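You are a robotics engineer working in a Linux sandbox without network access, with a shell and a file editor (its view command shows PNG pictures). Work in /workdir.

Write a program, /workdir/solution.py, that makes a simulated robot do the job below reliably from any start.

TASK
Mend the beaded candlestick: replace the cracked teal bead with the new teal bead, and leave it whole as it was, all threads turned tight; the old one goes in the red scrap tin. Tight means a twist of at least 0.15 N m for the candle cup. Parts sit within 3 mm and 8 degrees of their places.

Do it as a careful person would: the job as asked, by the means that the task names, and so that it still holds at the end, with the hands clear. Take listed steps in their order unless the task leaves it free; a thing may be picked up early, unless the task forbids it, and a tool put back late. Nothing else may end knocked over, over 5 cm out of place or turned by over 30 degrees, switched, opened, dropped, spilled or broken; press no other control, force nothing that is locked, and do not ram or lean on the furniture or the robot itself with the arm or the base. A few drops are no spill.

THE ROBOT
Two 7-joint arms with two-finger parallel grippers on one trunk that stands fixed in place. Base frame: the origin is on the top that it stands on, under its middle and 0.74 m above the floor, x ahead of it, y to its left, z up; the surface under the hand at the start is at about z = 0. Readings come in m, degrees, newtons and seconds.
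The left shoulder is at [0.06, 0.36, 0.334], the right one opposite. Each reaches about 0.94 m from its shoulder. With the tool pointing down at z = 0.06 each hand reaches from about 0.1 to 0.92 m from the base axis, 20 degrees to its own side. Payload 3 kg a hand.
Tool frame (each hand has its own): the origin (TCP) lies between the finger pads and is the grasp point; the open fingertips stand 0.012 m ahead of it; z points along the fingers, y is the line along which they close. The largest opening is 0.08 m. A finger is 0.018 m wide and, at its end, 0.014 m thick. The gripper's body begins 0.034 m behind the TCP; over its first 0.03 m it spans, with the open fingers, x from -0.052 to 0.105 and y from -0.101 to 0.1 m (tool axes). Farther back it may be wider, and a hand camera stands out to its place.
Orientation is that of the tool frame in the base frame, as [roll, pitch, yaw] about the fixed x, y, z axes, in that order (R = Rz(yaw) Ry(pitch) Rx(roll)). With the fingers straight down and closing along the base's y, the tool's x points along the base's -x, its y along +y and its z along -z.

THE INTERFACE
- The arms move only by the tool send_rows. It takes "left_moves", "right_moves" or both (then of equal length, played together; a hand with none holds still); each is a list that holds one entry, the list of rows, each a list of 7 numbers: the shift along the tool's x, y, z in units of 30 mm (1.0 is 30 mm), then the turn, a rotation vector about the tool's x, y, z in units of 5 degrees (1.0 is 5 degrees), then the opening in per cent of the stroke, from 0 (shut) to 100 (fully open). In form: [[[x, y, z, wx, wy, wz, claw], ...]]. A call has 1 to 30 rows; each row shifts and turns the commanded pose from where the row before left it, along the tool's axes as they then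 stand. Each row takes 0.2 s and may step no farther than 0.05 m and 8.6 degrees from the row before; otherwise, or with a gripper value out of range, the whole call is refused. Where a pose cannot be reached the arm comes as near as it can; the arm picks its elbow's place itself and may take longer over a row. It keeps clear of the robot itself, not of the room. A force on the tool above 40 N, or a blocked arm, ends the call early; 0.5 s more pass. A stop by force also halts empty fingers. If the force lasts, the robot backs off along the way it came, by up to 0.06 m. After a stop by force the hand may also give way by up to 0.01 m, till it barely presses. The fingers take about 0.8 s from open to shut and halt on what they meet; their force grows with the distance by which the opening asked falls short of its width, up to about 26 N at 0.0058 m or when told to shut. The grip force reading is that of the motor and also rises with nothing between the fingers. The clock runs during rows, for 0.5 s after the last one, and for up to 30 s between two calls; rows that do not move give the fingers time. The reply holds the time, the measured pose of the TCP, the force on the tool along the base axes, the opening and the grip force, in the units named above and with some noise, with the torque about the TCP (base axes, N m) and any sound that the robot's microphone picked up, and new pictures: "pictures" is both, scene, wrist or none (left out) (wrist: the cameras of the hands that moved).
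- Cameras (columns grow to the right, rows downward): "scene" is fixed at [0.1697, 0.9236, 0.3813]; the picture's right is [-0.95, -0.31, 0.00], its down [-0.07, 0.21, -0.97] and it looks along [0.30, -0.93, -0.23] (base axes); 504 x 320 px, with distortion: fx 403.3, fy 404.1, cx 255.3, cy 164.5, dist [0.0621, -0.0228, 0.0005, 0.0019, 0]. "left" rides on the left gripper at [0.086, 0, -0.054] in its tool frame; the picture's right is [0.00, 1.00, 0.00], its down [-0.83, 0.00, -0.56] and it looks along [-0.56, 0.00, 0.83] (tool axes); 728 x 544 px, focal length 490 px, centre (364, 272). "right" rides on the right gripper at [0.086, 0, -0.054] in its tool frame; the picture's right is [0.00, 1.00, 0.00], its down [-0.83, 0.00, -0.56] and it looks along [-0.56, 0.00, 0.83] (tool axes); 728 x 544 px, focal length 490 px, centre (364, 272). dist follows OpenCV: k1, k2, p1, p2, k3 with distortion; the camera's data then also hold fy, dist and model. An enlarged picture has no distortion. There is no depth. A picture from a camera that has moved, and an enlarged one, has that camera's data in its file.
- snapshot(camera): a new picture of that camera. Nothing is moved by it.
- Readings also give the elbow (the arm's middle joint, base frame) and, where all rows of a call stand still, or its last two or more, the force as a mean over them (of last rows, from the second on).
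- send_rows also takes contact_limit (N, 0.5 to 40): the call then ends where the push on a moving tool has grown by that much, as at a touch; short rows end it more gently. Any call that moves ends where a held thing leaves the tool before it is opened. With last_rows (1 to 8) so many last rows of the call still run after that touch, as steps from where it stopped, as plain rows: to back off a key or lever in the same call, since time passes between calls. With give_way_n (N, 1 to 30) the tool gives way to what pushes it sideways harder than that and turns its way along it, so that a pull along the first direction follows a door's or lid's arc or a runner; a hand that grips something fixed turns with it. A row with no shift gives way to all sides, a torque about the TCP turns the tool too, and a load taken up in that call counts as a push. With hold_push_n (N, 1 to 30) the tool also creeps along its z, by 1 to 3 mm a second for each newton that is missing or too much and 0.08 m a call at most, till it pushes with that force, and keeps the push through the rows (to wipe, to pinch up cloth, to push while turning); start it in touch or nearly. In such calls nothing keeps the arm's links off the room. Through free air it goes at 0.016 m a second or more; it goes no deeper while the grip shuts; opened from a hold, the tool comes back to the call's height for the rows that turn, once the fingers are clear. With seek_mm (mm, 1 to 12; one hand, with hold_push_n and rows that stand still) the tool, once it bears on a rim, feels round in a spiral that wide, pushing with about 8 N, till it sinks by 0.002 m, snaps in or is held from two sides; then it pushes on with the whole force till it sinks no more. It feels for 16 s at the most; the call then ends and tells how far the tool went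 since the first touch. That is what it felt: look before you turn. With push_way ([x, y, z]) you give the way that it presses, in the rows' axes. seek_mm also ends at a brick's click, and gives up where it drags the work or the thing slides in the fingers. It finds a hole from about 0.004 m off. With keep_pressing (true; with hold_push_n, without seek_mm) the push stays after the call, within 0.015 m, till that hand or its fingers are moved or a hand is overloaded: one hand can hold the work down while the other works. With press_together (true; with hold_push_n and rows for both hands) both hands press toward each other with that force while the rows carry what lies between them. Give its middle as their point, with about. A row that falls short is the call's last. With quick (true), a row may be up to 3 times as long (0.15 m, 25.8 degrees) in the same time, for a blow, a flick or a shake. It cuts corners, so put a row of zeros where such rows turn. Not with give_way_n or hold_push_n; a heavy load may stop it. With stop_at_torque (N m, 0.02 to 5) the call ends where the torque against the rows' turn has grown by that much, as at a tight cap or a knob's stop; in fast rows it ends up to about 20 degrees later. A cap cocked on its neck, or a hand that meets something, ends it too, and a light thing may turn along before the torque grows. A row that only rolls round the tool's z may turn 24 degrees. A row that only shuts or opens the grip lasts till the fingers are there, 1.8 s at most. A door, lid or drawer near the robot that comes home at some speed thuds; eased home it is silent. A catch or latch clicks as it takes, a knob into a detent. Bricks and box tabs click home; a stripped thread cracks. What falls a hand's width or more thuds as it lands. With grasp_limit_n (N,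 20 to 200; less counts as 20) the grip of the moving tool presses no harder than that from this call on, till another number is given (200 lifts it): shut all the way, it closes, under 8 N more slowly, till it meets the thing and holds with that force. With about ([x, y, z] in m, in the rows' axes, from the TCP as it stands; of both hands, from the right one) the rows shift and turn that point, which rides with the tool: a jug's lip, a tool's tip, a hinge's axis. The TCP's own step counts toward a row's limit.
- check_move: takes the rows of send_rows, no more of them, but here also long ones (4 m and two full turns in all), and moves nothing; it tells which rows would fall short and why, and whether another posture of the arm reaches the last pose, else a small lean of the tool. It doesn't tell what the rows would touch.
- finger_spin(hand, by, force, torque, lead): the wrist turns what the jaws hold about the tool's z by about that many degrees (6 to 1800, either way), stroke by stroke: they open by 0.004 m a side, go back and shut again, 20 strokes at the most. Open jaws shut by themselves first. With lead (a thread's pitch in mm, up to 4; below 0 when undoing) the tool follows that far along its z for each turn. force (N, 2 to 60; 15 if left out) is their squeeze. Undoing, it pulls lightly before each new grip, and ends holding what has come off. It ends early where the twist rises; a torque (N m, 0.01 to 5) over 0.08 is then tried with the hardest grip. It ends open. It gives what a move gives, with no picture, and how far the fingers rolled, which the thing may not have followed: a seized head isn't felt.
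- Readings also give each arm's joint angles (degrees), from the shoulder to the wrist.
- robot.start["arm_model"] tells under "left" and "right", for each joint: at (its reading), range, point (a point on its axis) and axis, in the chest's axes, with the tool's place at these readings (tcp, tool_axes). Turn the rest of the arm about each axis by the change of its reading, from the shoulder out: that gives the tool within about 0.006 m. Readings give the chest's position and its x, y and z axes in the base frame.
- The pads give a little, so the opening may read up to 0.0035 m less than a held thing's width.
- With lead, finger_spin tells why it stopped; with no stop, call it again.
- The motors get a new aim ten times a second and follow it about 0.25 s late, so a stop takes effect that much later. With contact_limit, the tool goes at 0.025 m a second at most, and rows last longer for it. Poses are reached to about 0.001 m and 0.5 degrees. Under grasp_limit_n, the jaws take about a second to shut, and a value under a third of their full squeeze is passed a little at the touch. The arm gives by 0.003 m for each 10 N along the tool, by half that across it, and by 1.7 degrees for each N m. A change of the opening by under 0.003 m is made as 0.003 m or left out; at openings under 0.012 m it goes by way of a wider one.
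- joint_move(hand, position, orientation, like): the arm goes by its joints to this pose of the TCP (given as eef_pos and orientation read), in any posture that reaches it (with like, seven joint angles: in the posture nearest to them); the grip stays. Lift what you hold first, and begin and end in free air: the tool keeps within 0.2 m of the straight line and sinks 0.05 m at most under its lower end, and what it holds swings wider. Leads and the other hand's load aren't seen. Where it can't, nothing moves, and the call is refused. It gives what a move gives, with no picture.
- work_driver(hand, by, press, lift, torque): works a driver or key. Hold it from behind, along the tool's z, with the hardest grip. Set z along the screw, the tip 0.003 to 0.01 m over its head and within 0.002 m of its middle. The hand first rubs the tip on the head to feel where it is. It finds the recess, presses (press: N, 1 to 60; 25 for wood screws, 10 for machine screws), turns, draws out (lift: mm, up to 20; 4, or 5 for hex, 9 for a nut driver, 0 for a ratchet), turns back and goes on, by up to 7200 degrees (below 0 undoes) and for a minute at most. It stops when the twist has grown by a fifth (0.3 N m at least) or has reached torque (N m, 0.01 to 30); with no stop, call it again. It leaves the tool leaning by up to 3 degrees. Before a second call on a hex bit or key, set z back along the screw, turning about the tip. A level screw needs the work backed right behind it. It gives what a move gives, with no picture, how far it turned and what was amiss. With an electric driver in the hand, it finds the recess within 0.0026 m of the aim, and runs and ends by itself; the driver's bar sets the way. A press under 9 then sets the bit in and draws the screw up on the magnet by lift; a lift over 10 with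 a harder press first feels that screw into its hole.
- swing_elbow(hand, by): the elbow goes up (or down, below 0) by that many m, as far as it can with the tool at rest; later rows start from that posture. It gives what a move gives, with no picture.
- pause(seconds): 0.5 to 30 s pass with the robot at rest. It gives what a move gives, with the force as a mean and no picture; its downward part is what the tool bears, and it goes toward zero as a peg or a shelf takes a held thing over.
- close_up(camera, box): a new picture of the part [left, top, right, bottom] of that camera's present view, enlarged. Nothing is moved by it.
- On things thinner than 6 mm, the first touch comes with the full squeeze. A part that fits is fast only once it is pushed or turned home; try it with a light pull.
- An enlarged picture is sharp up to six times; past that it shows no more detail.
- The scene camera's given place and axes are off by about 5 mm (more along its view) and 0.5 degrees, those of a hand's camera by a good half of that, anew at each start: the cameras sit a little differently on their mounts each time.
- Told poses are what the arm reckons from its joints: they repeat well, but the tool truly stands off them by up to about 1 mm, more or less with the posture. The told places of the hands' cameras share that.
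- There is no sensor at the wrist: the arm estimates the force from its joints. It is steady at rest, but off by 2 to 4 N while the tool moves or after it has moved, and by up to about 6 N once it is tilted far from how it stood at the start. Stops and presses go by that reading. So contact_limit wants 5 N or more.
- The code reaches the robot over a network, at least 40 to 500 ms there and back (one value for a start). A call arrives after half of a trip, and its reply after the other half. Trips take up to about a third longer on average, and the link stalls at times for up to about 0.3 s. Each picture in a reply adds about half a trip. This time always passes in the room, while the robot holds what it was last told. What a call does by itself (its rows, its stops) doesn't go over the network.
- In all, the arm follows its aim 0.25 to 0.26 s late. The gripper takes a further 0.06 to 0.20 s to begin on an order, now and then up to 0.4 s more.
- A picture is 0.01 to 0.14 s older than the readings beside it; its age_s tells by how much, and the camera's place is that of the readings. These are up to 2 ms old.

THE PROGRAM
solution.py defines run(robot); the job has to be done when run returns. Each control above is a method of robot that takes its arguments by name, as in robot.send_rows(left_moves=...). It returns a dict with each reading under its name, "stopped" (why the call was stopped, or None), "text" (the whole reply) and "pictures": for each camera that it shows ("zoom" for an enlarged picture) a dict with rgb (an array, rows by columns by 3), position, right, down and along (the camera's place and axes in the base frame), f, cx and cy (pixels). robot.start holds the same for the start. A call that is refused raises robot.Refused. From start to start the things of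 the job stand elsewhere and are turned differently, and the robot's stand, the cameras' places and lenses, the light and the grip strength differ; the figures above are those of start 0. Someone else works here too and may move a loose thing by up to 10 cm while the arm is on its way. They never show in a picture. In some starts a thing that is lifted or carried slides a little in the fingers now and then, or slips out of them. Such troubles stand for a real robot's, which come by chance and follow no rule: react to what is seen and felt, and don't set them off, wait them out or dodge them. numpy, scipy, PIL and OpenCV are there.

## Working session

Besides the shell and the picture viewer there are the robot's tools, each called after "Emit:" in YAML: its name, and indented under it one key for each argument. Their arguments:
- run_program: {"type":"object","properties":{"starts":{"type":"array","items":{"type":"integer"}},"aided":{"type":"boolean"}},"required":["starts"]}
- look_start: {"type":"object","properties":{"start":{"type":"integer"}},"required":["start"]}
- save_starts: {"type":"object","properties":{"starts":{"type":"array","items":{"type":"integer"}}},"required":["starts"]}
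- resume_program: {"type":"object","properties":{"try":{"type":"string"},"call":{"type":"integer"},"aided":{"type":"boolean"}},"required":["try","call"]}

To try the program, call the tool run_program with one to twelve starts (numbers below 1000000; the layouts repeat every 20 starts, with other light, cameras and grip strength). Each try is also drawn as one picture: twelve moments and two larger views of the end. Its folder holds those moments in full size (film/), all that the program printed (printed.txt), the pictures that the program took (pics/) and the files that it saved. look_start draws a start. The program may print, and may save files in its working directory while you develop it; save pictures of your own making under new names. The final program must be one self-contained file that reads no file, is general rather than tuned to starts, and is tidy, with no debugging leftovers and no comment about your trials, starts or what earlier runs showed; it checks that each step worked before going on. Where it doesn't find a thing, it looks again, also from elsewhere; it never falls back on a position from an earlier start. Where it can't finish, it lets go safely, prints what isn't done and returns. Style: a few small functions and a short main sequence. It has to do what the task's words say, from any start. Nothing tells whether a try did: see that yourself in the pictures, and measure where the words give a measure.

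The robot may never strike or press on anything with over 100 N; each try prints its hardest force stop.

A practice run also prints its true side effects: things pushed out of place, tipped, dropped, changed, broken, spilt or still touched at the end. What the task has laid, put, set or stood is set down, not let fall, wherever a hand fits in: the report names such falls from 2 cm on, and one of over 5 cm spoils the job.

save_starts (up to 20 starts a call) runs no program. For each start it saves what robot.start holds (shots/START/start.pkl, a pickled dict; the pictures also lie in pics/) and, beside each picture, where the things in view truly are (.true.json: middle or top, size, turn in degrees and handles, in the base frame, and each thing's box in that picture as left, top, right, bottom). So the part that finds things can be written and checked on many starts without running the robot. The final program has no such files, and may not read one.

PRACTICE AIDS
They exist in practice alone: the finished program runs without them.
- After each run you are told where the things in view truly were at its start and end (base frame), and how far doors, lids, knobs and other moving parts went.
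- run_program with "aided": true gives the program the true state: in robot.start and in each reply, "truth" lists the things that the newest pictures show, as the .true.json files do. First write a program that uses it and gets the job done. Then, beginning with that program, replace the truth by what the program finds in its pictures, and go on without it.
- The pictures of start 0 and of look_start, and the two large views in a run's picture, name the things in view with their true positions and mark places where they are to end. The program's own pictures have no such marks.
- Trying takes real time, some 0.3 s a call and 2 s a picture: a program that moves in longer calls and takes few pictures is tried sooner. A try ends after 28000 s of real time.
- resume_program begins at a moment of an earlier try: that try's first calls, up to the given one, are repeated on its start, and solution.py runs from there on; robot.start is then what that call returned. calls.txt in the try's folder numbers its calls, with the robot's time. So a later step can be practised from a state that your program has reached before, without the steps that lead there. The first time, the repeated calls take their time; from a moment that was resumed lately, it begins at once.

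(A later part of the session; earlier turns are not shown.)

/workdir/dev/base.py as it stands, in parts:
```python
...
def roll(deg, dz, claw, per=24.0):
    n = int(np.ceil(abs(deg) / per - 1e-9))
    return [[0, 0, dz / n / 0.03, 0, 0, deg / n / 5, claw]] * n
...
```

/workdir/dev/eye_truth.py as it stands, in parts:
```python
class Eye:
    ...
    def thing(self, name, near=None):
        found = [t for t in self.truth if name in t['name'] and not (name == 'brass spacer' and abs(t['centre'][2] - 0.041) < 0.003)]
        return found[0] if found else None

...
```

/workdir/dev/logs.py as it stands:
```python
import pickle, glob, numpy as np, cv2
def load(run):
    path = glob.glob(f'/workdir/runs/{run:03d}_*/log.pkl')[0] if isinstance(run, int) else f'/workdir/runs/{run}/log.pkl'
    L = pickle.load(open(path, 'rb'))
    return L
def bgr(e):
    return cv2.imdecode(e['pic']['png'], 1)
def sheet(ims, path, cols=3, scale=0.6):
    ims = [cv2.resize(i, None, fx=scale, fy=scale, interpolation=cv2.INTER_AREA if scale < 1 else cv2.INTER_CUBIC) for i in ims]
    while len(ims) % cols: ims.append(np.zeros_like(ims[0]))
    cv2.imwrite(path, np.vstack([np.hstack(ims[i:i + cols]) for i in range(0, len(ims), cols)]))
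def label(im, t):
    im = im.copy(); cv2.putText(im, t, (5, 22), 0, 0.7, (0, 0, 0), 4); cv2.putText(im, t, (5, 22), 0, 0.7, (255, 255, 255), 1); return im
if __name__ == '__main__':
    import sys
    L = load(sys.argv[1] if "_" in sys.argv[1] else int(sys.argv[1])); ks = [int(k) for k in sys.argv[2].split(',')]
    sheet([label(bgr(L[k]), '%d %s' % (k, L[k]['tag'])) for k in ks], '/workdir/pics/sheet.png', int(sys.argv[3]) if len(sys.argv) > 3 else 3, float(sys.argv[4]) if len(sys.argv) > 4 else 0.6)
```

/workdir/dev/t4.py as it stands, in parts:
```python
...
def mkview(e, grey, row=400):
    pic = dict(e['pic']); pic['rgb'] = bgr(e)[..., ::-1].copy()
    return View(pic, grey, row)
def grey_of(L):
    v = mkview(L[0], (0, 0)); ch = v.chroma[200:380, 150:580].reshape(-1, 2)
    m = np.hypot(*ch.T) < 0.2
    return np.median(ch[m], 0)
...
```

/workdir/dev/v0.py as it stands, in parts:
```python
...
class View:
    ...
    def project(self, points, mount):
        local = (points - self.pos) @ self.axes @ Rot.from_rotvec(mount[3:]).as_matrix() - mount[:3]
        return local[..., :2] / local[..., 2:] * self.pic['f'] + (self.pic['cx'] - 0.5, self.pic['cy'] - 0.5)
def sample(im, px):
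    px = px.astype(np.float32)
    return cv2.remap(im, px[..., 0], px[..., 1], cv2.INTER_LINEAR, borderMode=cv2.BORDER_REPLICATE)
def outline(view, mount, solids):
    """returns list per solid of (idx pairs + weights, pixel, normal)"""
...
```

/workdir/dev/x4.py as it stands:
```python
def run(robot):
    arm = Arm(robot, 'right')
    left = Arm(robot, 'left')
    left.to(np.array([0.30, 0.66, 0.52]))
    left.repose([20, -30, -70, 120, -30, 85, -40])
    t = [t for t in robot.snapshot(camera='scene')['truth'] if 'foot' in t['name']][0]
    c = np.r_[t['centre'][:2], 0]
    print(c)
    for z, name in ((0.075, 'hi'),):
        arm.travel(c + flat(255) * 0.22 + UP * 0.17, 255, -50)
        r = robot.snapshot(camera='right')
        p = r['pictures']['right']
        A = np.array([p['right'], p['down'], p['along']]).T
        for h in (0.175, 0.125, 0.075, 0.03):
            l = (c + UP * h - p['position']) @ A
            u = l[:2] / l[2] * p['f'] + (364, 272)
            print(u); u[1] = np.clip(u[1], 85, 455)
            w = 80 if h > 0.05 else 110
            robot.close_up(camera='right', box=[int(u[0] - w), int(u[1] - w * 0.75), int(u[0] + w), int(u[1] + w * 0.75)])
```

View /workdir/pics/sheet.png

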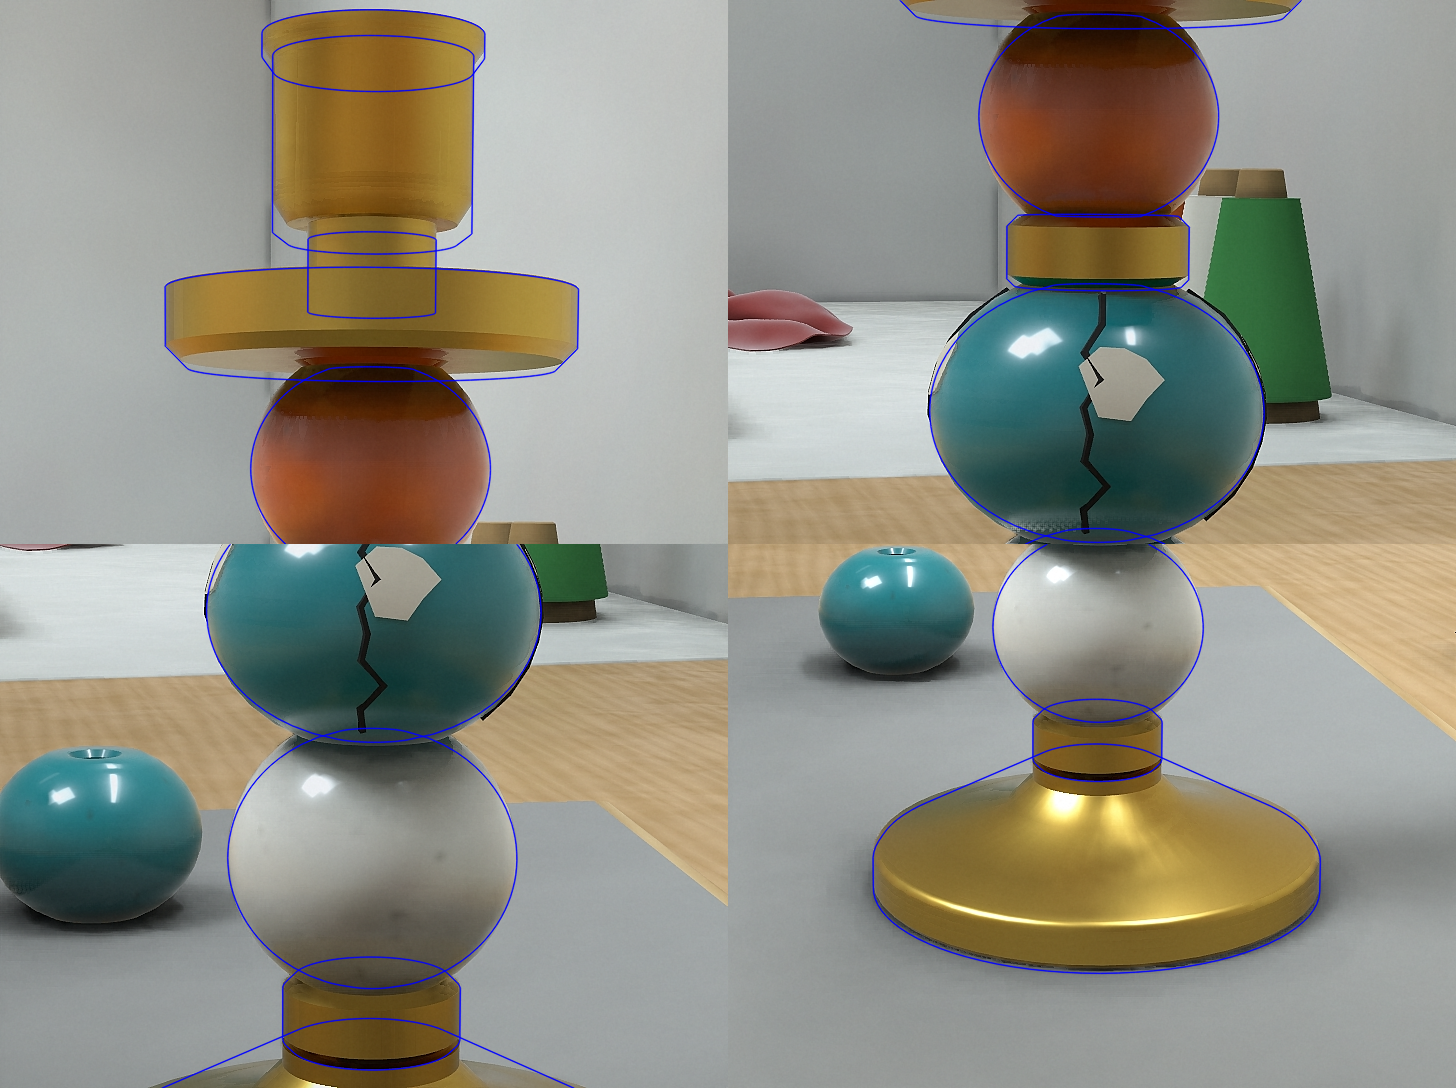

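```bash
cd /workdir/dev; cat > t8.py <<'EOF'
from t4 import *
names = {'new teal': (0.018, 0.018), 'orange': (0.014, 0.012), 'pan': (0.008, 0.025), 'cup': (0.03, 0.011), 'spacer': (0.006, 0.010), 'foot': (0.006, 0.04), 'tin': (0.02, 0.035)}
for run in ['012_start0', '016_start1', '016_start2', '016_start6', '016_start12']:
    L = load(run); g = grey_of(L); acc = {}
    for e in L:
        if not e['tag'].startswith(('survey', 'pick ', 'end', 'calib', 'before', 'tin')): continue
        v = mkview(e, g)
        for t in e['truth']:
            for n, (z, r) in names.items():
                c = t.get('centre') or t['top']
                if n in t['name'] and (n in ('foot', 'tin') or (c[2] < 0.04 and abs(c[2] - 0.041) > 0.003)):
                    a = np.random.rand(300) * 6.283; rr = r * (np.sqrt(np.random.rand(300)) if n != 'foot' else 1)
                    px = v.project(np.c_[c[0] + rr * np.cos(a), c[1] + rr * np.sin(a), np.full(300, 0.012 + z)], np.zeros(6))
                    ok = (px[:, 0] > 0) & (px[:, 0] < 727) & (px[:, 1] > 0) & (px[:, 1] < (330 if n != 'foot' or 'survey' in e['tag'] else 100))
                    if ok.any(): acc.setdefault(n, []).append(sample(v.chroma, px[ok][None])[0])
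    v = mkview(L[0], g); acc['wood'] = [v.chroma[100:380, 600:720].reshape(-1, 2)]
    print(run)
    for n, a in acc.items():
        a = np.concatenate(a); h = np.degrees(np.arctan2(a[:, 1], a[:, 0])); h = (h + 90) % 360 - 90
        print('  %-9s hue' % n, np.percentile(h, [10, 25, 50, 75, 90]).round(), 'sat', np.percentile(np.hypot(*a.T), [5, 10, 25, 50, 90]).round(2))
EOF
python3 t8.py
```

```text
012_start0
  foot      hue [61. 69. 74. 76. 77.] sat [0.02 0.06 0.25 0.59 0.73]
  new teal  hue [186. 187. 188. 189. 192.] sat [0.29 0.43 0.63 0.78 0.97]
  tin       hue [-13.  -7.  -3.  -2. 187.] sat [0.33 0.37 0.51 0.73 0.86]
  pan       hue [74. 75. 76. 78. 81.] sat [0.36 0.49 0.6  0.69 0.76]
  cup       hue [67. 73. 76. 82. 90.] sat [0.15 0.23 0.36 0.58 1.37]
  orange    hue [31. 36. 40. 44. 47.] sat [0.31 0.57 0.73 0.82 0.98]
  spacer    hue [70. 73. 75. 78. 82.] sat [0.08 0.16 0.39 0.62 0.77]
  wood      hue [13. 56. 57. 58. 60.] sat [0.01 0.01 0.07 0.27 0.3 ]
016_start1
  foot      hue [ 71.  75.  77.  81. 104.] sat [0.05 0.09 0.4  0.65 0.7 ]
  new teal  hue [186. 187. 188. 190. 195.] sat [0.28 0.39 0.63 0.86 1.07]
  tin       hue [-10.  -6.  -4.  -2.  -1.] sat [0.37 0.44 0.59 0.67 0.85]
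  cup       hue [71. 73. 75. 77. 85.] sat [0.24 0.39 0.64 0.88 1.87]
  spacer    hue [68. 73. 76. 78. 84.] sat [0.2  0.28 0.47 0.63 0.79]
  pan       hue [73. 74. 76. 77. 78.] sat [0.44 0.57 0.67 0.69 0.83]
  orange    hue [32. 35. 42. 45. 51.] sat [0.61 0.65 0.72 0.85 1.35]
  wood      hue [54. 56. 57. 58. 59.] sat [0.12 0.23 0.25 0.27 0.3 ]
016_start2
  foot      hue [75. 76. 78. 80. 95.] sat [0.09 0.33 0.56 0.67 0.72]
  new teal  hue [186. 187. 188. 189. 193.] sat [0.35 0.49 0.73 0.89 1.16]
  tin       hue [-7. -5. -3. -2. -1.] sat [0.53 0.57 0.67 0.74 0.88]
  pan       hue [74. 74. 74. 75. 75.] sat [0.73 0.73 0.73 0.74 0.76]
  cup       hue [72. 74. 75. 76. 76.] sat [0.64 0.66 0.79 1.39 1.78]
  wood      hue [55. 56. 58. 59. 60.] sat [0.23 0.25 0.26 0.28 0.3 ]
016_start6
  foot      hue [75. 76. 77. 79. 84.] sat [0.24 0.46 0.61 0.67 0.72]
  new teal  hue [186. 187. 188. 189. 193.] sat [0.39 0.52 0.71 0.82 1.06]
  tin       hue [-7. -6. -4. -1. -1.] sat [0.52 0.55 0.6  0.72 0.91]
  cup       hue [72. 74. 76. 76. 87.] sat [0.17 0.33 0.62 0.7  1.72]
  orange    hue [38. 40. 45. 46. 47.] sat [0.61 0.7  0.78 0.89 0.98]
  pan       hue [74. 74. 75. 76. 81.] sat [0.08 0.34 0.71 0.74 0.85]
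  wood      hue [-5. 56. 58. 59. 91.] sat [0.   0.   0.01 0.26 0.3 ]
016_start12
  foot      hue [74. 75. 76. 78. 92.] sat [0.07 0.32 0.57 0.69 0.74]
  new teal  hue [187. 187. 188. 189. 192.] sat [0.36 0.51 0.66 0.79 1.  ]
  tin       hue [-12.  -9.  -5.  -3.  -0.] sat [0.34 0.39 0.49 0.65 0.81]
  cup       hue [71. 73. 75. 77. 78.] sat [0.53 0.6  0.66 0.77 1.81]
  orange    hue [17. 33. 43. 47. 49.] sat [0.33 0.42 0.7  0.86 1.04]
  pan       hue [74. 76. 77. 78. 78.] sat [0.56 0.6  0.65 0.67 0.8 ]
  spacer    hue [72. 75. 76. 78. 81.] sat [0.29 0.36 0.54 0.66 0.82]
  wood      hue [55. 56. 57. 58. 59.] sat [0.23 0.24 0.26 0.27 0.29]
```

```bash
cd /workdir/dev; cat > p1_things.py <<'EOF'
"""Mends the beaded candlestick with the right arm and its hand camera.

The cup is unscrewed, the parts over the cracked bead are parked on the repair board, the cracked bead is laid in
the tin, the new bead and the parked parts go back on the rod, and the cup is screwed tight.
Lengths are in metres, angles in degrees. A thing's place is the middle of its underside.
"""
from dataclasses import dataclass

import cv2
import numpy as np
from scipy.optimize import least_squares
from scipy.spatial.transform import Rotation as Rot

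UP = np.array([0.0, 0.0, 1.0])
SHOULDER = np.array([0.06, -0.36, 0.334])
BOARD = (0.57, 0.25)    # size of the repair board's grey mat
MAT_Z = 0.012
TIN_FLOOR = 0.016
ROD_TOP = 0.175
PITCH = 0.00125         # of the cup's thread
THREAD = 0.007          # how far the cup rises till it is free
TRAVEL_Z = 0.245        # here the TCP clears the candlestick, whatever it holds
HUES = {'brass': 75, 'orange': 42, 'red': -4, 'teal': 188}


class Surprise(Exception):
    """Something is not as expected: look again and try anew."""


class Trouble(Exception):
    """The job cannot be finished."""


def flat(heading):
    return np.stack([np.cos(np.radians(heading)), np.sin(np.radians(heading)), 0.0 * heading], -1)


def unit(v):
    return v / np.linalg.norm(v, axis=-1, keepdims=True)


def turned(*profile):
    """Points on a turned shape, from pairs of height and radius in millimetres."""
    return np.concatenate([flat(np.arange(0, 360, 4)) * r + UP * z for z, r in profile]) / 1000


def bead(radius, height):
    z = np.linspace(-0.5, 0.5, 25)
    return turned(*zip((z + 0.5) * height, radius * np.sqrt(1 - (z / 0.527) ** 2)))


def tray(length, width, corner, height):
    rings = turned((0, corner), (height, corner))
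    return rings + np.sign(rings) * (length / 2 - corner, width / 2 - corner, 0) / 1000


@dataclass(frozen=True, eq=False)
class Thing:
    name: str
    colour: str
    pieces: tuple       # convex clouds of points
    radius: float
    height: float
    waist: float        # height at which it is widest
    seat: float = 0     # height of its underside on the rod
    tilt: float = 0     # lean of the hand that lets the rod pass the palm
    rise: float = 0     # the TCP over its underside, when it is held


STICK = Thing('candlestick', 'brass', (turned((1, 45), (7, 45), (8.5, 43.5), (24, 13)),), 0.045, 0.024, 0.007)
CORE = (bead(21, 36) + UP * 0.034, turned((0, 4), (163, 4)))     # the white bead and the rod
TIN = Thing('scrap tin', 'red', (tray(110, 90, 14, 28),), 0.055, 0.028, 0.028)
CUP = Thing('candle cup', 'brass', (turned((0, 9), (13, 9)), turned((13, 13), (14, 14), (35, 14)), turned((35, 15.5), (38, 15.5))),
            0.0155, 0.038, 0.038, seat=0.164, rise=0.028)
PAN = Thing('drip pan', 'brass', (turned((1.2, 26), (3, 29), (11, 29)),), 0.029, 0.011, 0.011, seat=0.156, rise=0.0135)
ORANGE = Thing('orange bead', 'orange', (bead(17, 28),), 0.017, 0.028, 0.014, seat=0.128, rise=0.0175)
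SPACER = Thing('brass spacer', 'brass', (turned((0, 11.5), (1.5, 13), (8.5, 13), (10, 11.5)),),
               0.013, 0.010, 0.005, seat=0.118, tilt=48, rise=0.0157)
OLD = Thing('cracked bead', 'teal', (bead(24, 36),), 0.024, 0.036, 0.018, seat=0.082, tilt=53, rise=0.0213)
NEW = Thing('new bead', 'teal', (bead(24, 36),), 0.024, 0.036, 0.018, seat=0.082, tilt=53, rise=0.0213)


def solids_of(thing, stack=()):
    """Its convex pieces, each with the colour that its outline shows."""
    solids = [(thing.colour, piece) for piece in thing.pieces]
    if thing is STICK:
        solids += [(None, piece) for piece in CORE]
        solids += [(part.colour, piece + UP * (part.seat - MAT_Z)) for part in stack for piece in part.pieces]
    return solids


def posed(points, pose):
    """A pose is a place and a rotation vector."""
    return points @ Rot.from_rotvec(pose[3:6], degrees=True).as_matrix().T + pose[:3]
EOF
cat > p3_sight.py <<'EOF'


def sample(image, pixels):
    pixels = np.float32(pixels)
    values = cv2.remap(image, pixels[..., 0], pixels[..., 1], cv2.INTER_LINEAR, borderMode=cv2.BORDER_CONSTANT)
    return values.reshape(pixels.shape[:-1])


class View:
    """A picture of the hand camera. `mount` is the camera's true shift and turn from its told place."""

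    def __init__(self, picture, mount, grey, opening, holding):
        self.picture, self.mount = picture, mount
        rgb = cv2.GaussianBlur(np.float32(picture['rgb']), (0, 0), 0.8)
        self.chroma = -np.diff(np.log(rgb + 8), axis=2) - np.float32(grey)
        self.tint = {}
        for colour, hue in HUES.items():
            along, across = (self.chroma @ np.float32(flat(hue + turn)[:2]) for turn in (0, 90))
            self.tint[colour] = np.clip(along - 1.5 * np.abs(across), 0, 0.7)
        self.tint['brass'] = np.maximum(self.tint['brass'], np.clip((rgb[..., 0] - 220) / 40, 0, 0.7))
        rows, columns = np.indices(rgb.shape[:2])
        beside = np.abs(columns - picture['cx'])
        fingers = (rows > 398) & (beside > 2200 * opening)
        self.clear = ~fingers & ~(holding & (rows > 325) & (beside < 160))

    def frame(self, mount=None):
        mount = self.mount if mount is None else mount
        axes = np.array([self.picture[name] for name in ('right', 'down', 'along')], float).T
        return self.picture['position'] + axes @ mount[:3], axes @ Rot.from_rotvec(mount[3:], degrees=True).as_matrix()

    def project(self, points, mount=None):
        position, axes = self.frame(mount)
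        local = (points - position) @ axes
        return local[..., :2] / np.maximum(local[..., 2:], 0.01) * self.picture['f'] + (self.picture['cx'], self.picture['cy']) - 0.5

    def onto(self, pixels, z):
        """Where the pixels' rays meet the height z."""
        position, axes = self.frame()
        rays = np.c_[(pixels + 0.5 - (self.picture['cx'], self.picture['cy'])) / self.picture['f'], np.ones(len(pixels))] @ axes.T
        return position + rays * (z - position[2]) / np.minimum(rays[:, 2:], -0.05)

    def cover(self, clouds, grow=0, mount=None):
        """The pixels that show these convex clouds."""
        mask = np.zeros(self.clear.shape, np.uint8)
        for cloud in clouds:
            cv2.fillConvexPoly(mask, cv2.convexHull(np.int32(np.round(self.project(cloud, mount)))), 1)
        return cv2.dilate(mask, np.ones((2 * grow + 1,) * 2, np.uint8)) > 0

    def edges(self, solids, pose, mount, hidden, reach):
        """Seeks the colour's edge across the solids' outline.

        Gives the outline's points, their outward normals, the edge pixels, and how many points were in sight and in all.
        """
        own = self.cover([posed(cloud, pose) for _, cloud in solids], mount=mount)
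        own, in_sight = np.float32(own), np.float32(self.clear & ~hidden)
        steps, found, seen, total = np.arange(-reach - 2, reach + 2.1, 0.25), [np.zeros((0, 7))], 0, 0
        for colour, cloud in (solid for solid in solids if solid[0]):
            pixels = np.float32(self.project(posed(cloud, pose), mount))
            hull = cv2.convexHull(pixels, returnPoints=False)[:, 0]
            hull = np.r_[hull, hull[0]]
            run = np.r_[0, np.cumsum(np.linalg.norm(np.diff(pixels[hull], axis=0), axis=1))]
            points = np.stack([np.interp(np.linspace(0, run[-1], 90, endpoint=False), run, c) for c in cloud[hull].T], 1)
            pixels = self.project(posed(points, pose), mount)
            normals = unit(np.roll(pixels, -1, 0) - np.roll(pixels, 1, 0))[:, ::-1] * (1, -1)
            outside = (pixels + 4 * normals)[None]
            outer = sample(own, outside)[0] == 0
            usable = outer & (sample(in_sight, outside)[0] == 1)
            tint = sample(self.tint[colour], pixels[:, None] + steps[:, None] * normals[:, None])
            drop = tint[:, :-16] - tint[:, 16:]
            best = np.argmax(drop - 0.05 * np.abs(steps[8:-8]) / reach, 1)
            across = np.take_along_axis(tint, best[:, None] + np.arange(17), 1)
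            depth = across[:, :1] - across[:, -1:]
            offset = steps[best] + 0.25 * (np.clip((across - across[:, -1:]) / np.maximum(depth, 0.01), 0, 1).sum(1) - 0.5)
            found.append(np.c_[points, normals, pixels + offset[:, None] * normals][usable & (depth[:, 0] > 0.18)])
            seen, total = seen + usable.sum(), total + outer.sum()
        return (*np.split(np.concatenate(found), [3, 5], axis=1), seen, total)

    def guesses(self, thing, hidden):
        """Places, best first, where a patch of the thing's colour and size shows."""
        tinted = np.float32((self.tint[thing.colour] > 0.28) & self.clear & ~hidden)
        near = cv2.dilate(tinted, np.ones((25, 25), np.uint8))
        spots = self.onto(3 * np.argwhere(near[::3, ::3])[:, ::-1], MAT_Z + thing.waist)[:30000]
        if not len(spots):
            return
        ring = flat(np.arange(0, 360, 15)) * thing.radius
        inner, outer = (sample(tinted, self.project(spots[:, None] + ring * size)).mean(1) for size in (0.8, 1.25))
        score = inner - outer
        for _ in range(4):
            if score.max() < 0.35:
                return
            around = np.linalg.norm(spots - spots[np.argmax(score)], axis=1) < thing.radius / 2
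            yield spots[around & (score > score.max() - 0.1)].mean(0) - UP * thing.waist
            score[around] = 0

    def board(self):
        """The middle and the turn of the grey mat, or None."""
        grey = np.uint8((np.linalg.norm(self.chroma, axis=2) < 0.13) & self.clear)
        grey = cv2.morphologyEx(grey, cv2.MORPH_OPEN, np.ones((7, 7), np.uint8))
        for contour in cv2.findContours(grey, cv2.RETR_EXTERNAL, cv2.CHAIN_APPROX_SIMPLE)[0]:
            middle, size, turn = cv2.minAreaRect(np.float32(self.onto(contour[:, 0], MAT_Z)[:, :2]))
            if np.allclose(sorted(size)[::-1], BOARD, atol=0.025):
                return np.r_[middle, MAT_Z, 0, 0, turn + 90 * (size[1] > size[0])]
        return None


def fit(views, solids, pose, freedom, hidden=None, reaches=(14, 6, 3)):
    """Fits the solids' outline to the views. `freedom` tells how far the pose, then the mount, may be off.

    Gives the pose, the mount, and the share of the outline in sight that lies on an edge.
    """
    first = np.r_[pose, views[0].mount]
    spread = np.diag(np.r_[freedom, np.zeros(12 - len(freedom))])[:, np.flatnonzero(freedom)]
    hidden = np.zeros_like(views[0].clear) if hidden is None else hidden
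    change = np.zeros(spread.shape[1])

    def misses(change):
        x = first + spread @ change
        return np.concatenate([((view.project(posed(points, x), x[6:]) - pixels) * normals).sum(1)
                               for view, (points, normals, pixels, _, _) in zip(views, found)])

    for reach in reaches:
        found = [view.edges(solids, *np.split(first + spread @ change, 2), hidden, reach) for view in views]
        change = least_squares(lambda c: np.r_[misses(c), c], change, loss='cauchy', f_scale=reach / 4).x
    seen, total = np.sum([entry[3:] for entry in found], 0)
    return *np.split(first + spread @ change, 2), (np.abs(misses(change)) < 1.5).sum() / max(seen, total / 2, 1)
EOF
cat > vt.py <<'EOF'
import pickle, glob, time
from logs import load, bgr, sheet, label
exec(open('/workdir/dev/p1_things.py').read()); exec(open('/workdir/dev/p3_sight.py').read())
np.set_printoptions(suppress=True, linewidth=200)
def mk(e, mount, grey, holding=None):
    pic = dict(e['pic']); pic['rgb'] = bgr(e)[..., ::-1].copy()
    if holding is None: holding = e.get('holding', e['tag'].startswith(('thread', 'spot', 'lifted', 'tin', 'picked', 'over', 'gripped')))
    return View(pic, mount, grey, e['opening'], holding)
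def grey_of(e):
    ch = mk(e, np.zeros(6), (0, 0)).chroma[100:380, 150:580].reshape(-1, 2)
    return np.median(ch[np.hypot(*ch.T) < 0.2], 0)
TN = {STICK: 'foot', TIN: 'tin', CUP: 'cup', PAN: 'pan', ORANGE: 'orange', SPACER: 'spacer', OLD: 'cracked', NEW: 'new teal'}
def truth(e, thing):
    for t in e['truth'] or []:
        c = t.get('centre') or t['top']
        if TN[thing] in t['name'] and not (thing is SPACER and abs(c[2] - 0.041) < 0.003):
            return np.r_[c, t['yaw'], t.get('tilt', 0)]
def stack_of(e):
    f = truth(e, STICK); out = []
    for p in (OLD, NEW, SPACER, ORANGE, PAN, CUP):
        t = truth(e, p)
        if t is not None and f is not None and np.hypot(*(t - f)[:2]) < 0.003 and abs(t[2] - p.seat - p.height / 2) < 0.009: out.append(p)
    return out
XY = (0.02, 0.02)
MOUNT = (0.02, 0.02, 0, 0, 0, 0, 0.003, 0.003, 0.003, 0.3, 0.3, 0.3)
EOF
cat > t9.py <<'EOF'
from vt import *
for run in ['012_start0', '016_start1', '016_start2', '016_start6', '016_start12']:
    L = load(run); g = grey_of(L[0]); m0 = np.zeros(6)
    t0 = time.time(); v = mk(L[0], m0, g); print(run, 'board', v.board(), 'view %.2f' % (time.time() - t0))
    none = np.zeros_like(v.clear); full = [OLD, SPACER, ORANGE, PAN, CUP]
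    for th in (STICK, TIN, NEW):
        for gs in v.guesses(th, none):
            pose, _, q = fit([v], solids_of(th, full), np.r_[gs, 0, 0, 90 if th is TIN else 0], (0.02, 0.02, 0, 0, 0, 30 * (th is TIN)))
            print('   ', th.name, ((gs - truth(L[0], th)[:3])[:2] * 1000).round(1), ((pose[:2] - truth(L[0], th)[:2]) * 1000).round(1), pose[5].round(), truth(L[0], th)[3], q.round(2))
    print('   time %.2f' % (time.time() - t0))
    ks = [k for k, e in enumerate(L) if e['tag'] in ('calib', 'unscrew') and abs(e['tilt']) < 3]
    t0 = time.time()
    pose, m, q = fit([mk(L[k], m0, g) for k in ks], solids_of(STICK, full), np.r_[truth(L[ks[0]], STICK)[:2] + 0.003, MAT_Z, 0, 0, 0], MOUNT, reaches=(24, 8, 3, 3))
    print('   calib', ks, (m[:3] * 1000).round(2), m[3:].round(2), ((pose[:2] - truth(L[ks[0]], STICK)[:2]) * 1000).round(1), q.round(2), 'time %.2f' % (time.time() - t0))
    pickle.dump((g, m), open('/tmp/cal_%s.pkl' % run, 'wb'))
EOF
python3 t9.py
```

```text
012_start0 board [ 0.32918641  0.15621549  0.012       0.          0.         82.83040619] view 0.06
    candlestick [10.6  0.1] [ 5.7 -5. ] 0.0 -118.0 0.4
    candlestick [ 243.8 -169.9] [ 257.2 -166.1] 0.0 -118.0 0.09
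    candlestick [-332.3   14. ] [-327.6    8.7] 0.0 -118.0 0.04
    candlestick [ 227.2 -177.6] [ 236.6 -178. ] 0.0 -118.0 0.05
    scrap tin [ 7.9 -2.7] [ 7.6 -3.5] 83.0 -97.0 1.0
    scrap tin [  5.6 -30.7] [ 7.3 -6.5] 83.0 -97.0 0.63
    scrap tin [ 9.3 31.7] [9.  8.6] 84.0 -97.0 0.47
    scrap tin [-24.5   0.3] [-12.1  -0.9] 81.0 -97.0 0.29
    new bead [ 9.5 -3.7] [ 9.3 -4.1] 0.0 -97.0 1.0
   time 0.39
   calib [1, 2, 3, 5] [ 1.17 -4.56 -1.55] [ 0.24 -0.09  0.01] [-0.2 -0.7] 0.81 time 0.50
016_start1 board [ 0.33147472  0.01637226  0.012       0.          0.         87.92501068] view 0.05
    candlestick [1.1 2.4] [-0.2  5.2] 0.0 -113.0 0.64
    candlestick [  9.5 -17.6] [0.2 5. ] 0.0 -113.0 0.72
    candlestick [-321.5  145. ] [-324.6  145.8] 0.0 -113.0 0.05
    candlestick [-335.2 -299.1] [-311.3 -294.1] 0.0 -113.0 0.05
    scrap tin [-0.6  8.4] [-0.2  5.2] 88.0 -92.0 0.73
    scrap tin [-0.1 38.2] [ 0.7 28.1] 89.0 -92.0 0.46
    scrap tin [ -1.8 -26.2] [-0.1  0.2] 88.0 -92.0 0.7
    new bead [0.6 4.7] [-0.3  4.7] 0.0 -92.0 1.0
   time 0.31
   calib [1, 2, 4] [-4.31  1.52 -1.96] [0.06 0.   0.  ] [0.5 0.6] 0.89 time 0.34
016_start2 board [ 0.32984588  0.08094785  0.012       0.          0.         83.31864929] view 0.04
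    candlestick [-0.   4.7] [-0.4  2.8] 0.0 -88.0 0.91
    candlestick [-273.1   42.2] [-280.1   45.4] 0.0 -88.0 0.03
    candlestick [ 8.7 21.6] [-0.4  2.8] 0.0 -88.0 0.92
    candlestick [-283.2   11.7] [-285.9   12.6] 0.0 -88.0 0.04
    scrap tin [1.4 5. ] [1.6 2.9] 83.0 -97.0 0.8
    scrap tin [ 2.  34.8] [ 3.1 15.6] 84.0 -97.0 0.42
    scrap tin [ -3.1 -26.2] [  0.2 -12.7] 83.0 -97.0 0.42
    scrap tin [30.7  0.3] [25.8 -1.2] 80.0 -97.0 0.24
    new bead [-0.5  3.6] [-0.8  3.5] 0.0 -97.0 1.0
   time 0.35
   calib [1, 2, 4] [-2.08  1.07 -0.37] [-0.02  0.19  0.08] [0. 1.] 0.91 time 0.30
016_start6 board [ 0.30074111  0.17677361  0.012       0.          0.         86.24678802] view 0.05
    candlestick [ 3.  -3.8] [ 2.5 -4.4] 0.0 -108.0 0.88
    candlestick [ 0.  38.8] [ 6.8 44.9] 0.0 -108.0 0.12
    candlestick [ 260.3 -222. ] [ 279.7 -216.2] 0.0 -108.0 0.12
    candlestick [ 7.4 16.6] [ 2.5 -4.4] 0.0 -108.0 0.88
    scrap tin [ 2.  -0.4] [ 2.2 -3.6] 86.0 -94.0 1.0
    scrap tin [ -0.1 -31.2] [ 2.1 -3.6] 86.0 -94.0 1.0
    scrap tin [ 2.8 32.2] [2.9 8.5] 86.0 -94.0 0.44
    scrap tin [31.8 -3.6] [16.5 -4.4] 87.0 -94.0 0.36
    new bead [ 2.2 -4.3] [ 1.8 -5.5] 0.0 -94.0 0.88
   time 0.38
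   calib [1, 2, 4] [ 1.87 -2.44 -3.43] [-0.08  0.04 -0.08] [ 0.1 -1.4] 0.9 time 0.31
016_start12 board [ 0.25201708  0.08267324  0.012       0.          0.         89.34346008] view 0.05
    candlestick [-1.9 -5.1] [-1.  -3.2] 0.0 -93.0 0.93
    candlestick [-21.5 -36.3] [-30.7 -36.8] 0.0 -93.0 0.14
    candlestick [10.3  8.9] [-1.  -3.1] 0.0 -93.0 0.96
    scrap tin [-2.5 -0.7] [-2.1 -2.7] 92.0 91.0 1.0
    scrap tin [ -1.1 -36.4] [ -1.9 -11.3] 92.0 91.0 0.48
    scrap tin [-2.1 27.7] [-2.3  0.6] 92.0 91.0 0.52
    scrap tin [29.8 -0.9] [ 8.4 -2.4] 92.0 91.0 0.36
    new bead [-2.1 -2. ] [-2.  -2.4] 0.0 -91.0 1.0
   time 0.29
   calib [1, 2, 4] [ 1.05 -0.37 -0.25] [-0.09  0.14  0.22] [-0.8 -1.1] 0.88 time 0.30
```

```bash
cd /workdir/dev; cat >> vt.py <<'EOF'
def overlay(v, solids, pose, mount=None, hidden=None, zoom=3, pad=15, size=None):
    mount = v.mount if mount is None else mount
    hidden = np.zeros_like(v.clear) if hidden is None else hidden
    pts, n, px, seen, total = v.edges(solids, pose, mount, hidden, 3)
    allp = np.concatenate([v.project(posed(c, pose), mount) for _, c in solids])
    c = (allp.min(0) + allp.max(0)) / 2; half = (allp.max(0) - allp.min(0)).max() / 2 + pad
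    size = size or 380; z = size / (2 * half)
    M = np.float32([[z, 0, size / 2 - z * c[0]], [0, z, size / 2 - z * c[1]]])
    im = cv2.warpAffine(v.picture['rgb'][..., ::-1].copy(), M, (size, size), flags=cv2.INTER_CUBIC)
    T = lambda p: np.int32(np.round((p * z + M[:, 2]) * 16))
    for _, cl in solids:
        cv2.polylines(im, [cv2.convexHull(T(v.project(posed(cl, pose), mount)))], True, (255, 0, 0), 1, cv2.LINE_AA, 4)
    for p in T(px): cv2.circle(im, tuple(int(a) for a in p), 20, (0, 255, 0), -1, cv2.LINE_AA, 4)
    return im
EOF
cat > t10.py <<'EOF'
from vt import *
ims=[]
for run in ['012_start0', '016_start1', '016_start2', '016_start6']:
    L = load(run); g, m = pickle.load(open('/tmp/cal_%s.pkl' % run, 'rb'))
    v = mk(L[0], m, g); full = [OLD, SPACER, ORANGE, PAN, CUP]
    for th in (STICK, TIN, NEW):
        t = truth(L[0], th)
        pose, _, q = fit([v], solids_of(th, full), np.r_[t[:2], MAT_Z, 0, 0, t[3]], (0.02, 0.02, 0, 0, 0, 30 * (th is TIN)))
        ims.append(label(overlay(v, solids_of(th, full), pose, size=300), '%.2f %s' % (q, ((pose[:2] - t[:2]) * 1000).round(1))))
sheet(ims, '../pics/sheet.png', 6, 1.0)
EOF
python3 t10.py
```

```text
(no output)
```

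View /workdir/pics/sheet.png

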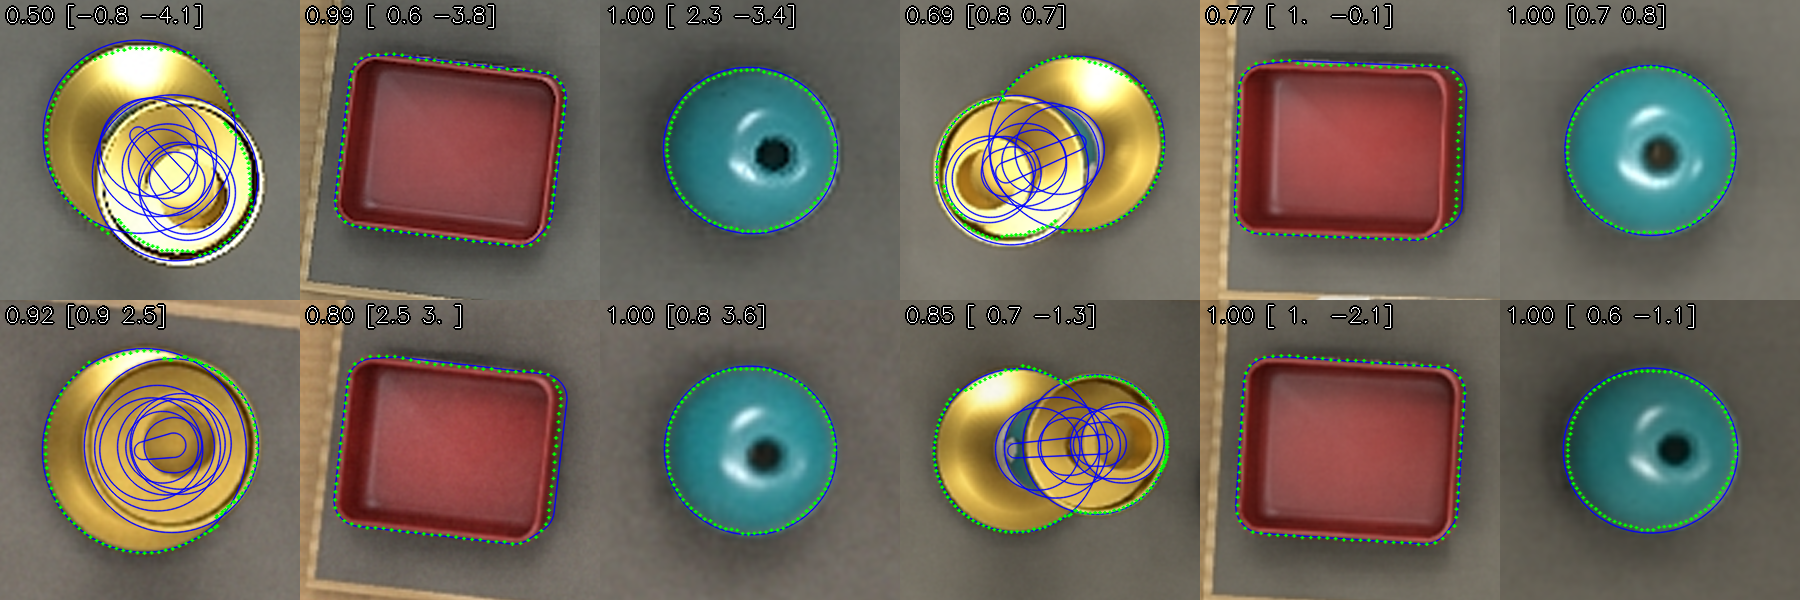

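```bash
cd /workdir/dev; python3 - <<'EOF'
s=open('p3_sight.py').read()
old=s[s.index("        self.tint = {}\n"):s.index("        rows, columns = np.indices")]
new='''        glare = cv2.GaussianBlur(np.clip((np.float32(picture['rgb'][..., 0]) - 205) / 40, 0, 0.7), (0, 0), 0.6)
        self.tint = {}
        for colour, hue in HUES.items():
            along, across = (self.chroma @ np.float32(flat(hue + turn)[:2]) for turn in (0, 90))
            tint = np.clip(along - 1.5 * np.abs(across), glare if colour == 'brass' else 0, 0.6)
            self.tint[colour] = cv2.morphologyEx(tint, cv2.MORPH_CLOSE, np.ones((5, 5), np.uint8))
'''
s=s.replace(old,new)
open('p3_sight.py','w').write(s)
s=open('p1_things.py').read()
s=s.replace("rings = turned((0, corner), (height, corner))","rings = turned((1, corner - 3), (5, corner), (height, corner))")
open('p1_things.py','w').write(s)
EOF
python3 t9.py | grep -v " 0\.[0-3][0-9]*$"; cat > t11.py <<'EOF'
from vt import *
import sys
for run in ['012_start0', '016_start1', '016_start2', '016_start6', '016_start12']:
    L = load(run); g, m = pickle.load(open('/tmp/cal_%s.pkl' % run, 'rb')); print(run)
    for k, e in enumerate(L):
        tag = e['tag']
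        if tag.startswith(('before', 'thread', 'unscrew', 'done')) and abs(e['tilt']) < 3 and truth(e, STICK) is not None:
            v = mk(e, m, g); st = stack_of(e); t = truth(e, STICK)
            pose, _, q = fit([v], solids_of(STICK, [p for p in st if p is not CUP]), np.r_[t[:2] + 0.003, MAT_Z, 0, 0, 0], XY)
            txt = ''
            order = [OLD, SPACER, ORANGE, PAN, CUP]
            for p in order[max(len(st) - 1, 0):len(st) + 1]:
                base = np.r_[pose[:2], p.seat, 0, 0, 0]
                if p is CUP:
                    base[2] += 0.0035
                    pp, _, qq = fit([v], solids_of(p)[2:], base, (0.0001, 0.0001, 0.005), v.cover([posed(c, np.r_[pose[:2], PAN.seat, 0, 0, 0]) for c in PAN.pieces], 1), reaches=(16, 6, 3))
                    txt += ' CUP lift %.2f q %.2f (true %s)' % ((pp[2] - p.seat) * 1000, qq, truth(e, CUP)[2] if truth(e, CUP) is not None else None)
                else:
                    pp, _, qq = fit([v], solids_of(p), base, (0.001, 0.001), reaches=(5, 3))
                    txt += ' %s q %.2f %s' % (p.name[:6], qq, ((pp - base)[:2] * 1000).round(1))
            print('  %2d %-22s n%d err %s q %.2f |%s' % (k, tag[:22], len(st), ((pose[:2] - t[:2]) * 1000).round(1), q, txt))
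        if tag.startswith('pick '):
            th = [p for p in TN if TN[p] in tag][0]; t = truth(e, th); v = mk(e, m, g)
            if t is None: continue
            pose, _, q = fit([v], solids_of(th), np.r_[t[:2] + 0.002, MAT_Z, 0, 0, 0], XY)
            print('  %2d %-22s err %s q %.2f tilt %s' % (k, tag[:22], ((pose[:2] - t[:2]) * 1000).round(1), q, t[4]))
EOF
python3 t11.py
```

```text
    candlestick [15.   2.5] [ 7.5 -2.9] 0.0 -118.0 0.97
    scrap tin [ 7.2 -3.1] [ 7.6 -3.4] 83.0 -97.0 1.0
    scrap tin [  5.6 -30.7] [ 7.3 -5.6] 83.0 -97.0 0.56
    scrap tin [ 9.3 31.7] [8.5 4. ] 83.0 -97.0 0.48
    new bead [ 9.5 -3.7] [ 9.4 -4. ] 0.0 -97.0 1.0
   time 0.45
   calib [1, 2, 3, 5] [ 1.37 -4.58 -1.08] [ 0.26 -0.12  0.01] [-0.3 -0.6] 0.91 time 0.49
    candlestick [2. 2.] [0.2 4.2] 0.0 -113.0 0.97
    scrap tin [-0.6  8.4] [-0.1  4.5] 88.0 -92.0 1.0
    scrap tin [-0.1 38.2] [ 0.5 18.4] 88.0 -92.0 0.43
    scrap tin [ -1.8 -26.2] [0.  3.6] 87.0 -92.0 0.97
    new bead [0.6 4.7] [-0.2  4.7] 0.0 -92.0 1.0
   time 0.43
    candlestick [-0.7  4.7] [-0.6  3.1] 0.0 -88.0 0.91
    scrap tin [1.4 5. ] [1.6 2.4] 83.0 -97.0 1.0
    scrap tin [ 3.2 36.5] [ 3.5 19.1] 84.0 -97.0 0.42
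    scrap tin [ -3.1 -26.2] [ 0.6 -7.6] 83.0 -97.0 0.46
    new bead [-0.5  3.6] [-0.8  3.5] 0.0 -97.0 1.0
    candlestick [ 2.7 -3.9] [ 2.7 -4.3] 0.0 -108.0 0.94
    candlestick [ 3.3 14.5] [ 2.7 -4.3] 0.0 -108.0 0.96
    scrap tin [ 1.8 -1.7] [ 2.1 -3.6] 86.0 -94.0 1.0
    scrap tin [ -0.1 -31.2] [ 1.7 -9.9] 86.0 -94.0 0.5
    scrap tin [ 2.8 32.2] [2.7 6.4] 86.0 -94.0 0.46
    new bead [ 2.2 -4.3] [ 2.3 -5. ] 0.0 -94.0 1.0
    candlestick [-1.9 -5.1] [-1.2 -3.4] 0.0 -93.0 0.91
    scrap tin [-2.6 -1.9] [-1.9 -2.6] 92.0 91.0 1.0
    scrap tin [ -1.1 -36.4] [ -1.8 -11.1] 92.0 91.0 0.47
    scrap tin [-2.1 27.7] [-2.1  1.5] 92.0 91.0 0.49
    new bead [-2.1 -2. ] [-1.9 -2.3] 0.0 -91.0 1.0
012_start0
   5 unscrew                n5 err [-0.1 -0.7] q 0.79 | CUP lift -0.05 q 0.89 (true 0.183)
   7 before candle cup      n5 err [ 0.3 -1. ] q 0.80 | CUP lift 6.60 q 0.87 (true 0.19)
  11 before drip pan        n4 err [ 0.2 -1. ] q 0.91 | drip p q 0.92 [-0.   0.1] CUP lift 1.21 q 0.02 (true 0.031)
  15 before large orange be n3 err [ 0.  -0.9] q 0.79 | orange q 0.70 [-0.1  0.5] drip p q 0.07 [-0.3  1.1]
  19 before brass spacer    n2 err [ 0.4 -1.1] q 0.81 | brass  q 0.46 [ 0. -0.] orange q 0.00 [0. 0.]
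  23 before cracked teal be n1 err [ 0.5 -1.3] q 0.86 | cracke q 0.34 [0.1 1. ] brass  q 0.08 [-0.4 -0.2]
  29 pick new teal bead     err [-0.1 -0.7] q 0.90 tilt 0.0
  32 pick new teal bead     err [-0.3 -1.9] q 0.87 tilt 0.0
  34 thread new teal bead   n0 err [-0.  -1.1] q 0.95 | cracke q 0.00 [0. 0.]
  36 pick brass spacer      err [ 0.  -1.1] q 0.93 tilt 0.0
  38 thread brass spacer    n1 err [-0.  -1.5] q 0.90 | cracke q 0.48 [-0.2  1.9] brass  q 0.07 [-1.   0.3]
  40 pick large orange bead err [-0.4 -1.1] q 0.89 tilt 0.0
  42 thread large orange be n2 err [ 0.4 -1.7] q 0.83 | brass  q 0.57 [-0.9  2.1] orange q 0.00 [0. 0.]
  44 pick drip pan          err [ 0.1 -1.1] q 0.97 tilt 0.0
  46 thread drip pan        n2 err [ 0.5 -1.6] q 0.85 | brass  q 0.58 [0.1 2.4] orange q 0.00 [0. 0.]
  48 pick candle cup        err [ 0.2 -0.8] q 0.65 tilt 0.0
  50 thread candle cup      n2 err [ 0.8 -1.5] q 0.82 | brass  q 0.57 [-0.9 -0.6] orange q 0.00 [0. 0.]
  52 done                   n2 err [ 0.6 -1.3] q 0.83 | brass  q 0.47 [0.2 0.3] orange q 0.00 [0. 0.]
016_start1
   4 unscrew                n5 err [0.7 0.8] q 0.77 | CUP lift -0.11 q 0.71 (true 0.183)
   5 before candle cup      n5 err [0.7 1.8] q 0.73 | CUP lift 7.26 q 0.76 (true 0.19)
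   9 before drip pan        n4 err [0.7 1.6] q 0.89 | drip p q 0.90 [ 0.1 -0.1] CUP lift 6.75 q 0.05 (true 0.031)
  13 before large orange be n3 err [0.6 1.6] q 0.80 | orange q 0.68 [-0.2  0.6] drip p q 0.06 [-0.2  2.3]
  17 before brass spacer    n2 err [0.6 1. ] q 0.76 | brass  q 0.51 [-0.1 -0.2] orange q 0.00 [0. 0.]
  21 before cracked teal be n1 err [0.6 1.4] q 0.80 | cracke q 0.37 [-0.2  1.2] brass  q 0.07 [-1.2  0.2]
  27 pick new teal bead     err [-0.9  0.5] q 0.76 tilt 0.0
  29 thread new teal bead   n0 err [0.6 1.5] q 1.00 | cracke q 0.00 [0. 0.]
  31 pick brass spacer      err [0.2 0.8] q 0.92 tilt 0.0
  33 thread brass spacer    n1 err [0.7 1.2] q 0.79 | cracke q 0.48 [-1.   0.7] brass  q 0.08 [-1.1 -0.4]
  35 pick large orange bead err [0.3 1.9] q 1.00 tilt 0.0
  37 thread large orange be n2 err [0.2 1.2] q 0.74 | brass  q 0.49 [-0.6 -0.4] orange q 0.00 [0. 0.]
  39 pick drip pan          err [0.4 0.7] q 0.93 tilt 0.0
  41 thread drip pan        n3 err [0.4 1.6] q 0.84 | orange q 0.67 [-0.3  0.9] drip p q 0.01 [ 0.1 -0.3]
  43 pick candle cup        err [0.3 0.9] q 0.61 tilt 0.0
  45 thread candle cup      n4 err [0.1 1.2] q 0.88 | drip p q 0.91 [-0.2 -0.4] CUP lift 3.50 q 0.00 (true 0.237)
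  47 done                   n5 err [-0.4  1.4] q 0.73 | CUP lift 4.57 q 0.95 (true 0.188)
016_start2
   4 unscrew                n5 err [0.1 1.1] q 0.71 | CUP lift 0.15 q 1.00 (true 0.183)
   5 before candle cup      n5 err [-0.4  1.5] q 0.76 | CUP lift 7.70 q 0.90 (true 0.19)
   9 before drip pan        n4 err [-0.5  1.2] q 0.89 | drip p q 0.93 [-0.1 -0. ] CUP lift 3.50 q 0.00 (true 0.031)
  13 before large orange be n3 err [-0.5  1.4] q 0.85 | orange q 0.86 [0.1 0.1] drip p q 0.07 [2.6 0.1]
016_start6
   4 unscrew                n5 err [ 0.3 -1.4] q 0.77 | CUP lift -0.12 q 1.00 (true 0.183)
   5 before candle cup      n5 err [ 0.  -1.2] q 0.76 | CUP lift 7.03 q 0.87 (true 0.19)
   9 before drip pan        n4 err [-0.1 -1.3] q 0.89 | drip p q 0.91 [0.1 0.1] CUP lift 3.50 q 0.00 (true 0.031)
  13 before large orange be n3 err [ 0.2 -1.2] q 0.82 | orange q 0.62 [-0.2  0.6] drip p q 0.06 [-0.1  1.7]
  17 before brass spacer    n2 err [-0.3 -1.4] q 0.78 | brass  q 0.43 [-0.  0.] orange q 0.00 [0. 0.]
016_start12
   4 unscrew                n3 err [-0.8 -1. ] q 0.77 | orange q 0.00 [0. 0.] drip p q 0.69 [0.2 0. ]
   5 before candle cup      n3 err [-0.9 -0.6] q 0.79 | orange q 0.00 [0. 0.] drip p q 0.69 [0.2 0.1]
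   9 before drip pan        n2 err [-1. -1.] q 0.89 | brass  q 0.17 [-0.1 -0.3] orange q 0.00 [0. 0.]
  13 before large orange be n3 err [-1.2 -0.8] q 0.79 | orange q 0.63 [0.2 1. ] drip p q 0.04 [2.6 0.4]
  17 before brass spacer    n2 err [-1.1 -1.2] q 0.76 | brass  q 0.48 [ 0.  -0.2] orange q 0.00 [0. 0.]
  21 before cracked teal be n1 err [-1.2 -0.9] q 0.87 | cracke q 0.44 [1.2 0.5] brass  q 0.00 [0. 0.]
  27 pick new teal bead     err [-0.2 -1.6] q 0.79 tilt 0.0
  30 pick new teal bead     err [-0.8 -1.4] q 0.93 tilt 0.0
  32 thread new teal bead   n0 err [-1.3 -0.6] q 0.99 | cracke q 0.00 [0. 0.]
  34 pick brass spacer      err [-0.4 -0.5] q 0.93 tilt 0.0
```

```bash
cd /workdir/dev; cat > t12.py <<'EOF'
from vt import *
ims=[]
run='016_start1'; L = load(run); g, m = pickle.load(open('/tmp/cal_%s.pkl' % run, 'rb'))
for k, th in ((27, NEW), (43, CUP), (31, SPACER), (35, ORANGE), (39, PAN), (25, OLD), (24, TIN)):
    e = L[k]; v = mk(e, m, g); t = truth(e, th)
    pose, _, q = fit([v], solids_of(th), np.r_[t[:2], TIN_FLOOR if th is OLD else MAT_Z, 0, 0, t[3]], (0.02, 0.02, 0, 0, 0, 30 * (th is TIN)))
    ims.append(label(overlay(v, solids_of(th), pose), '%.2f %s' % (q, ((pose[:2] - t[:2]) * 1000).round(1))))
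for k in (21, 33, 17):
    e = L[k]; v = mk(e, m, g); t = truth(e, STICK); st = stack_of(e)
    pose, _, q = fit([v], solids_of(STICK, st), np.r_[t[:2], MAT_Z, 0, 0, 0], XY)
    ims.append(label(overlay(v, solids_of(st[-1]), np.r_[pose[:2], st[-1].seat, 0, 0, 0]), '%.2f' % q))
sheet(ims, '../pics/sheet.png', 5, 1.0)
EOF
python3 t12.py
```

```text
(no output)
```

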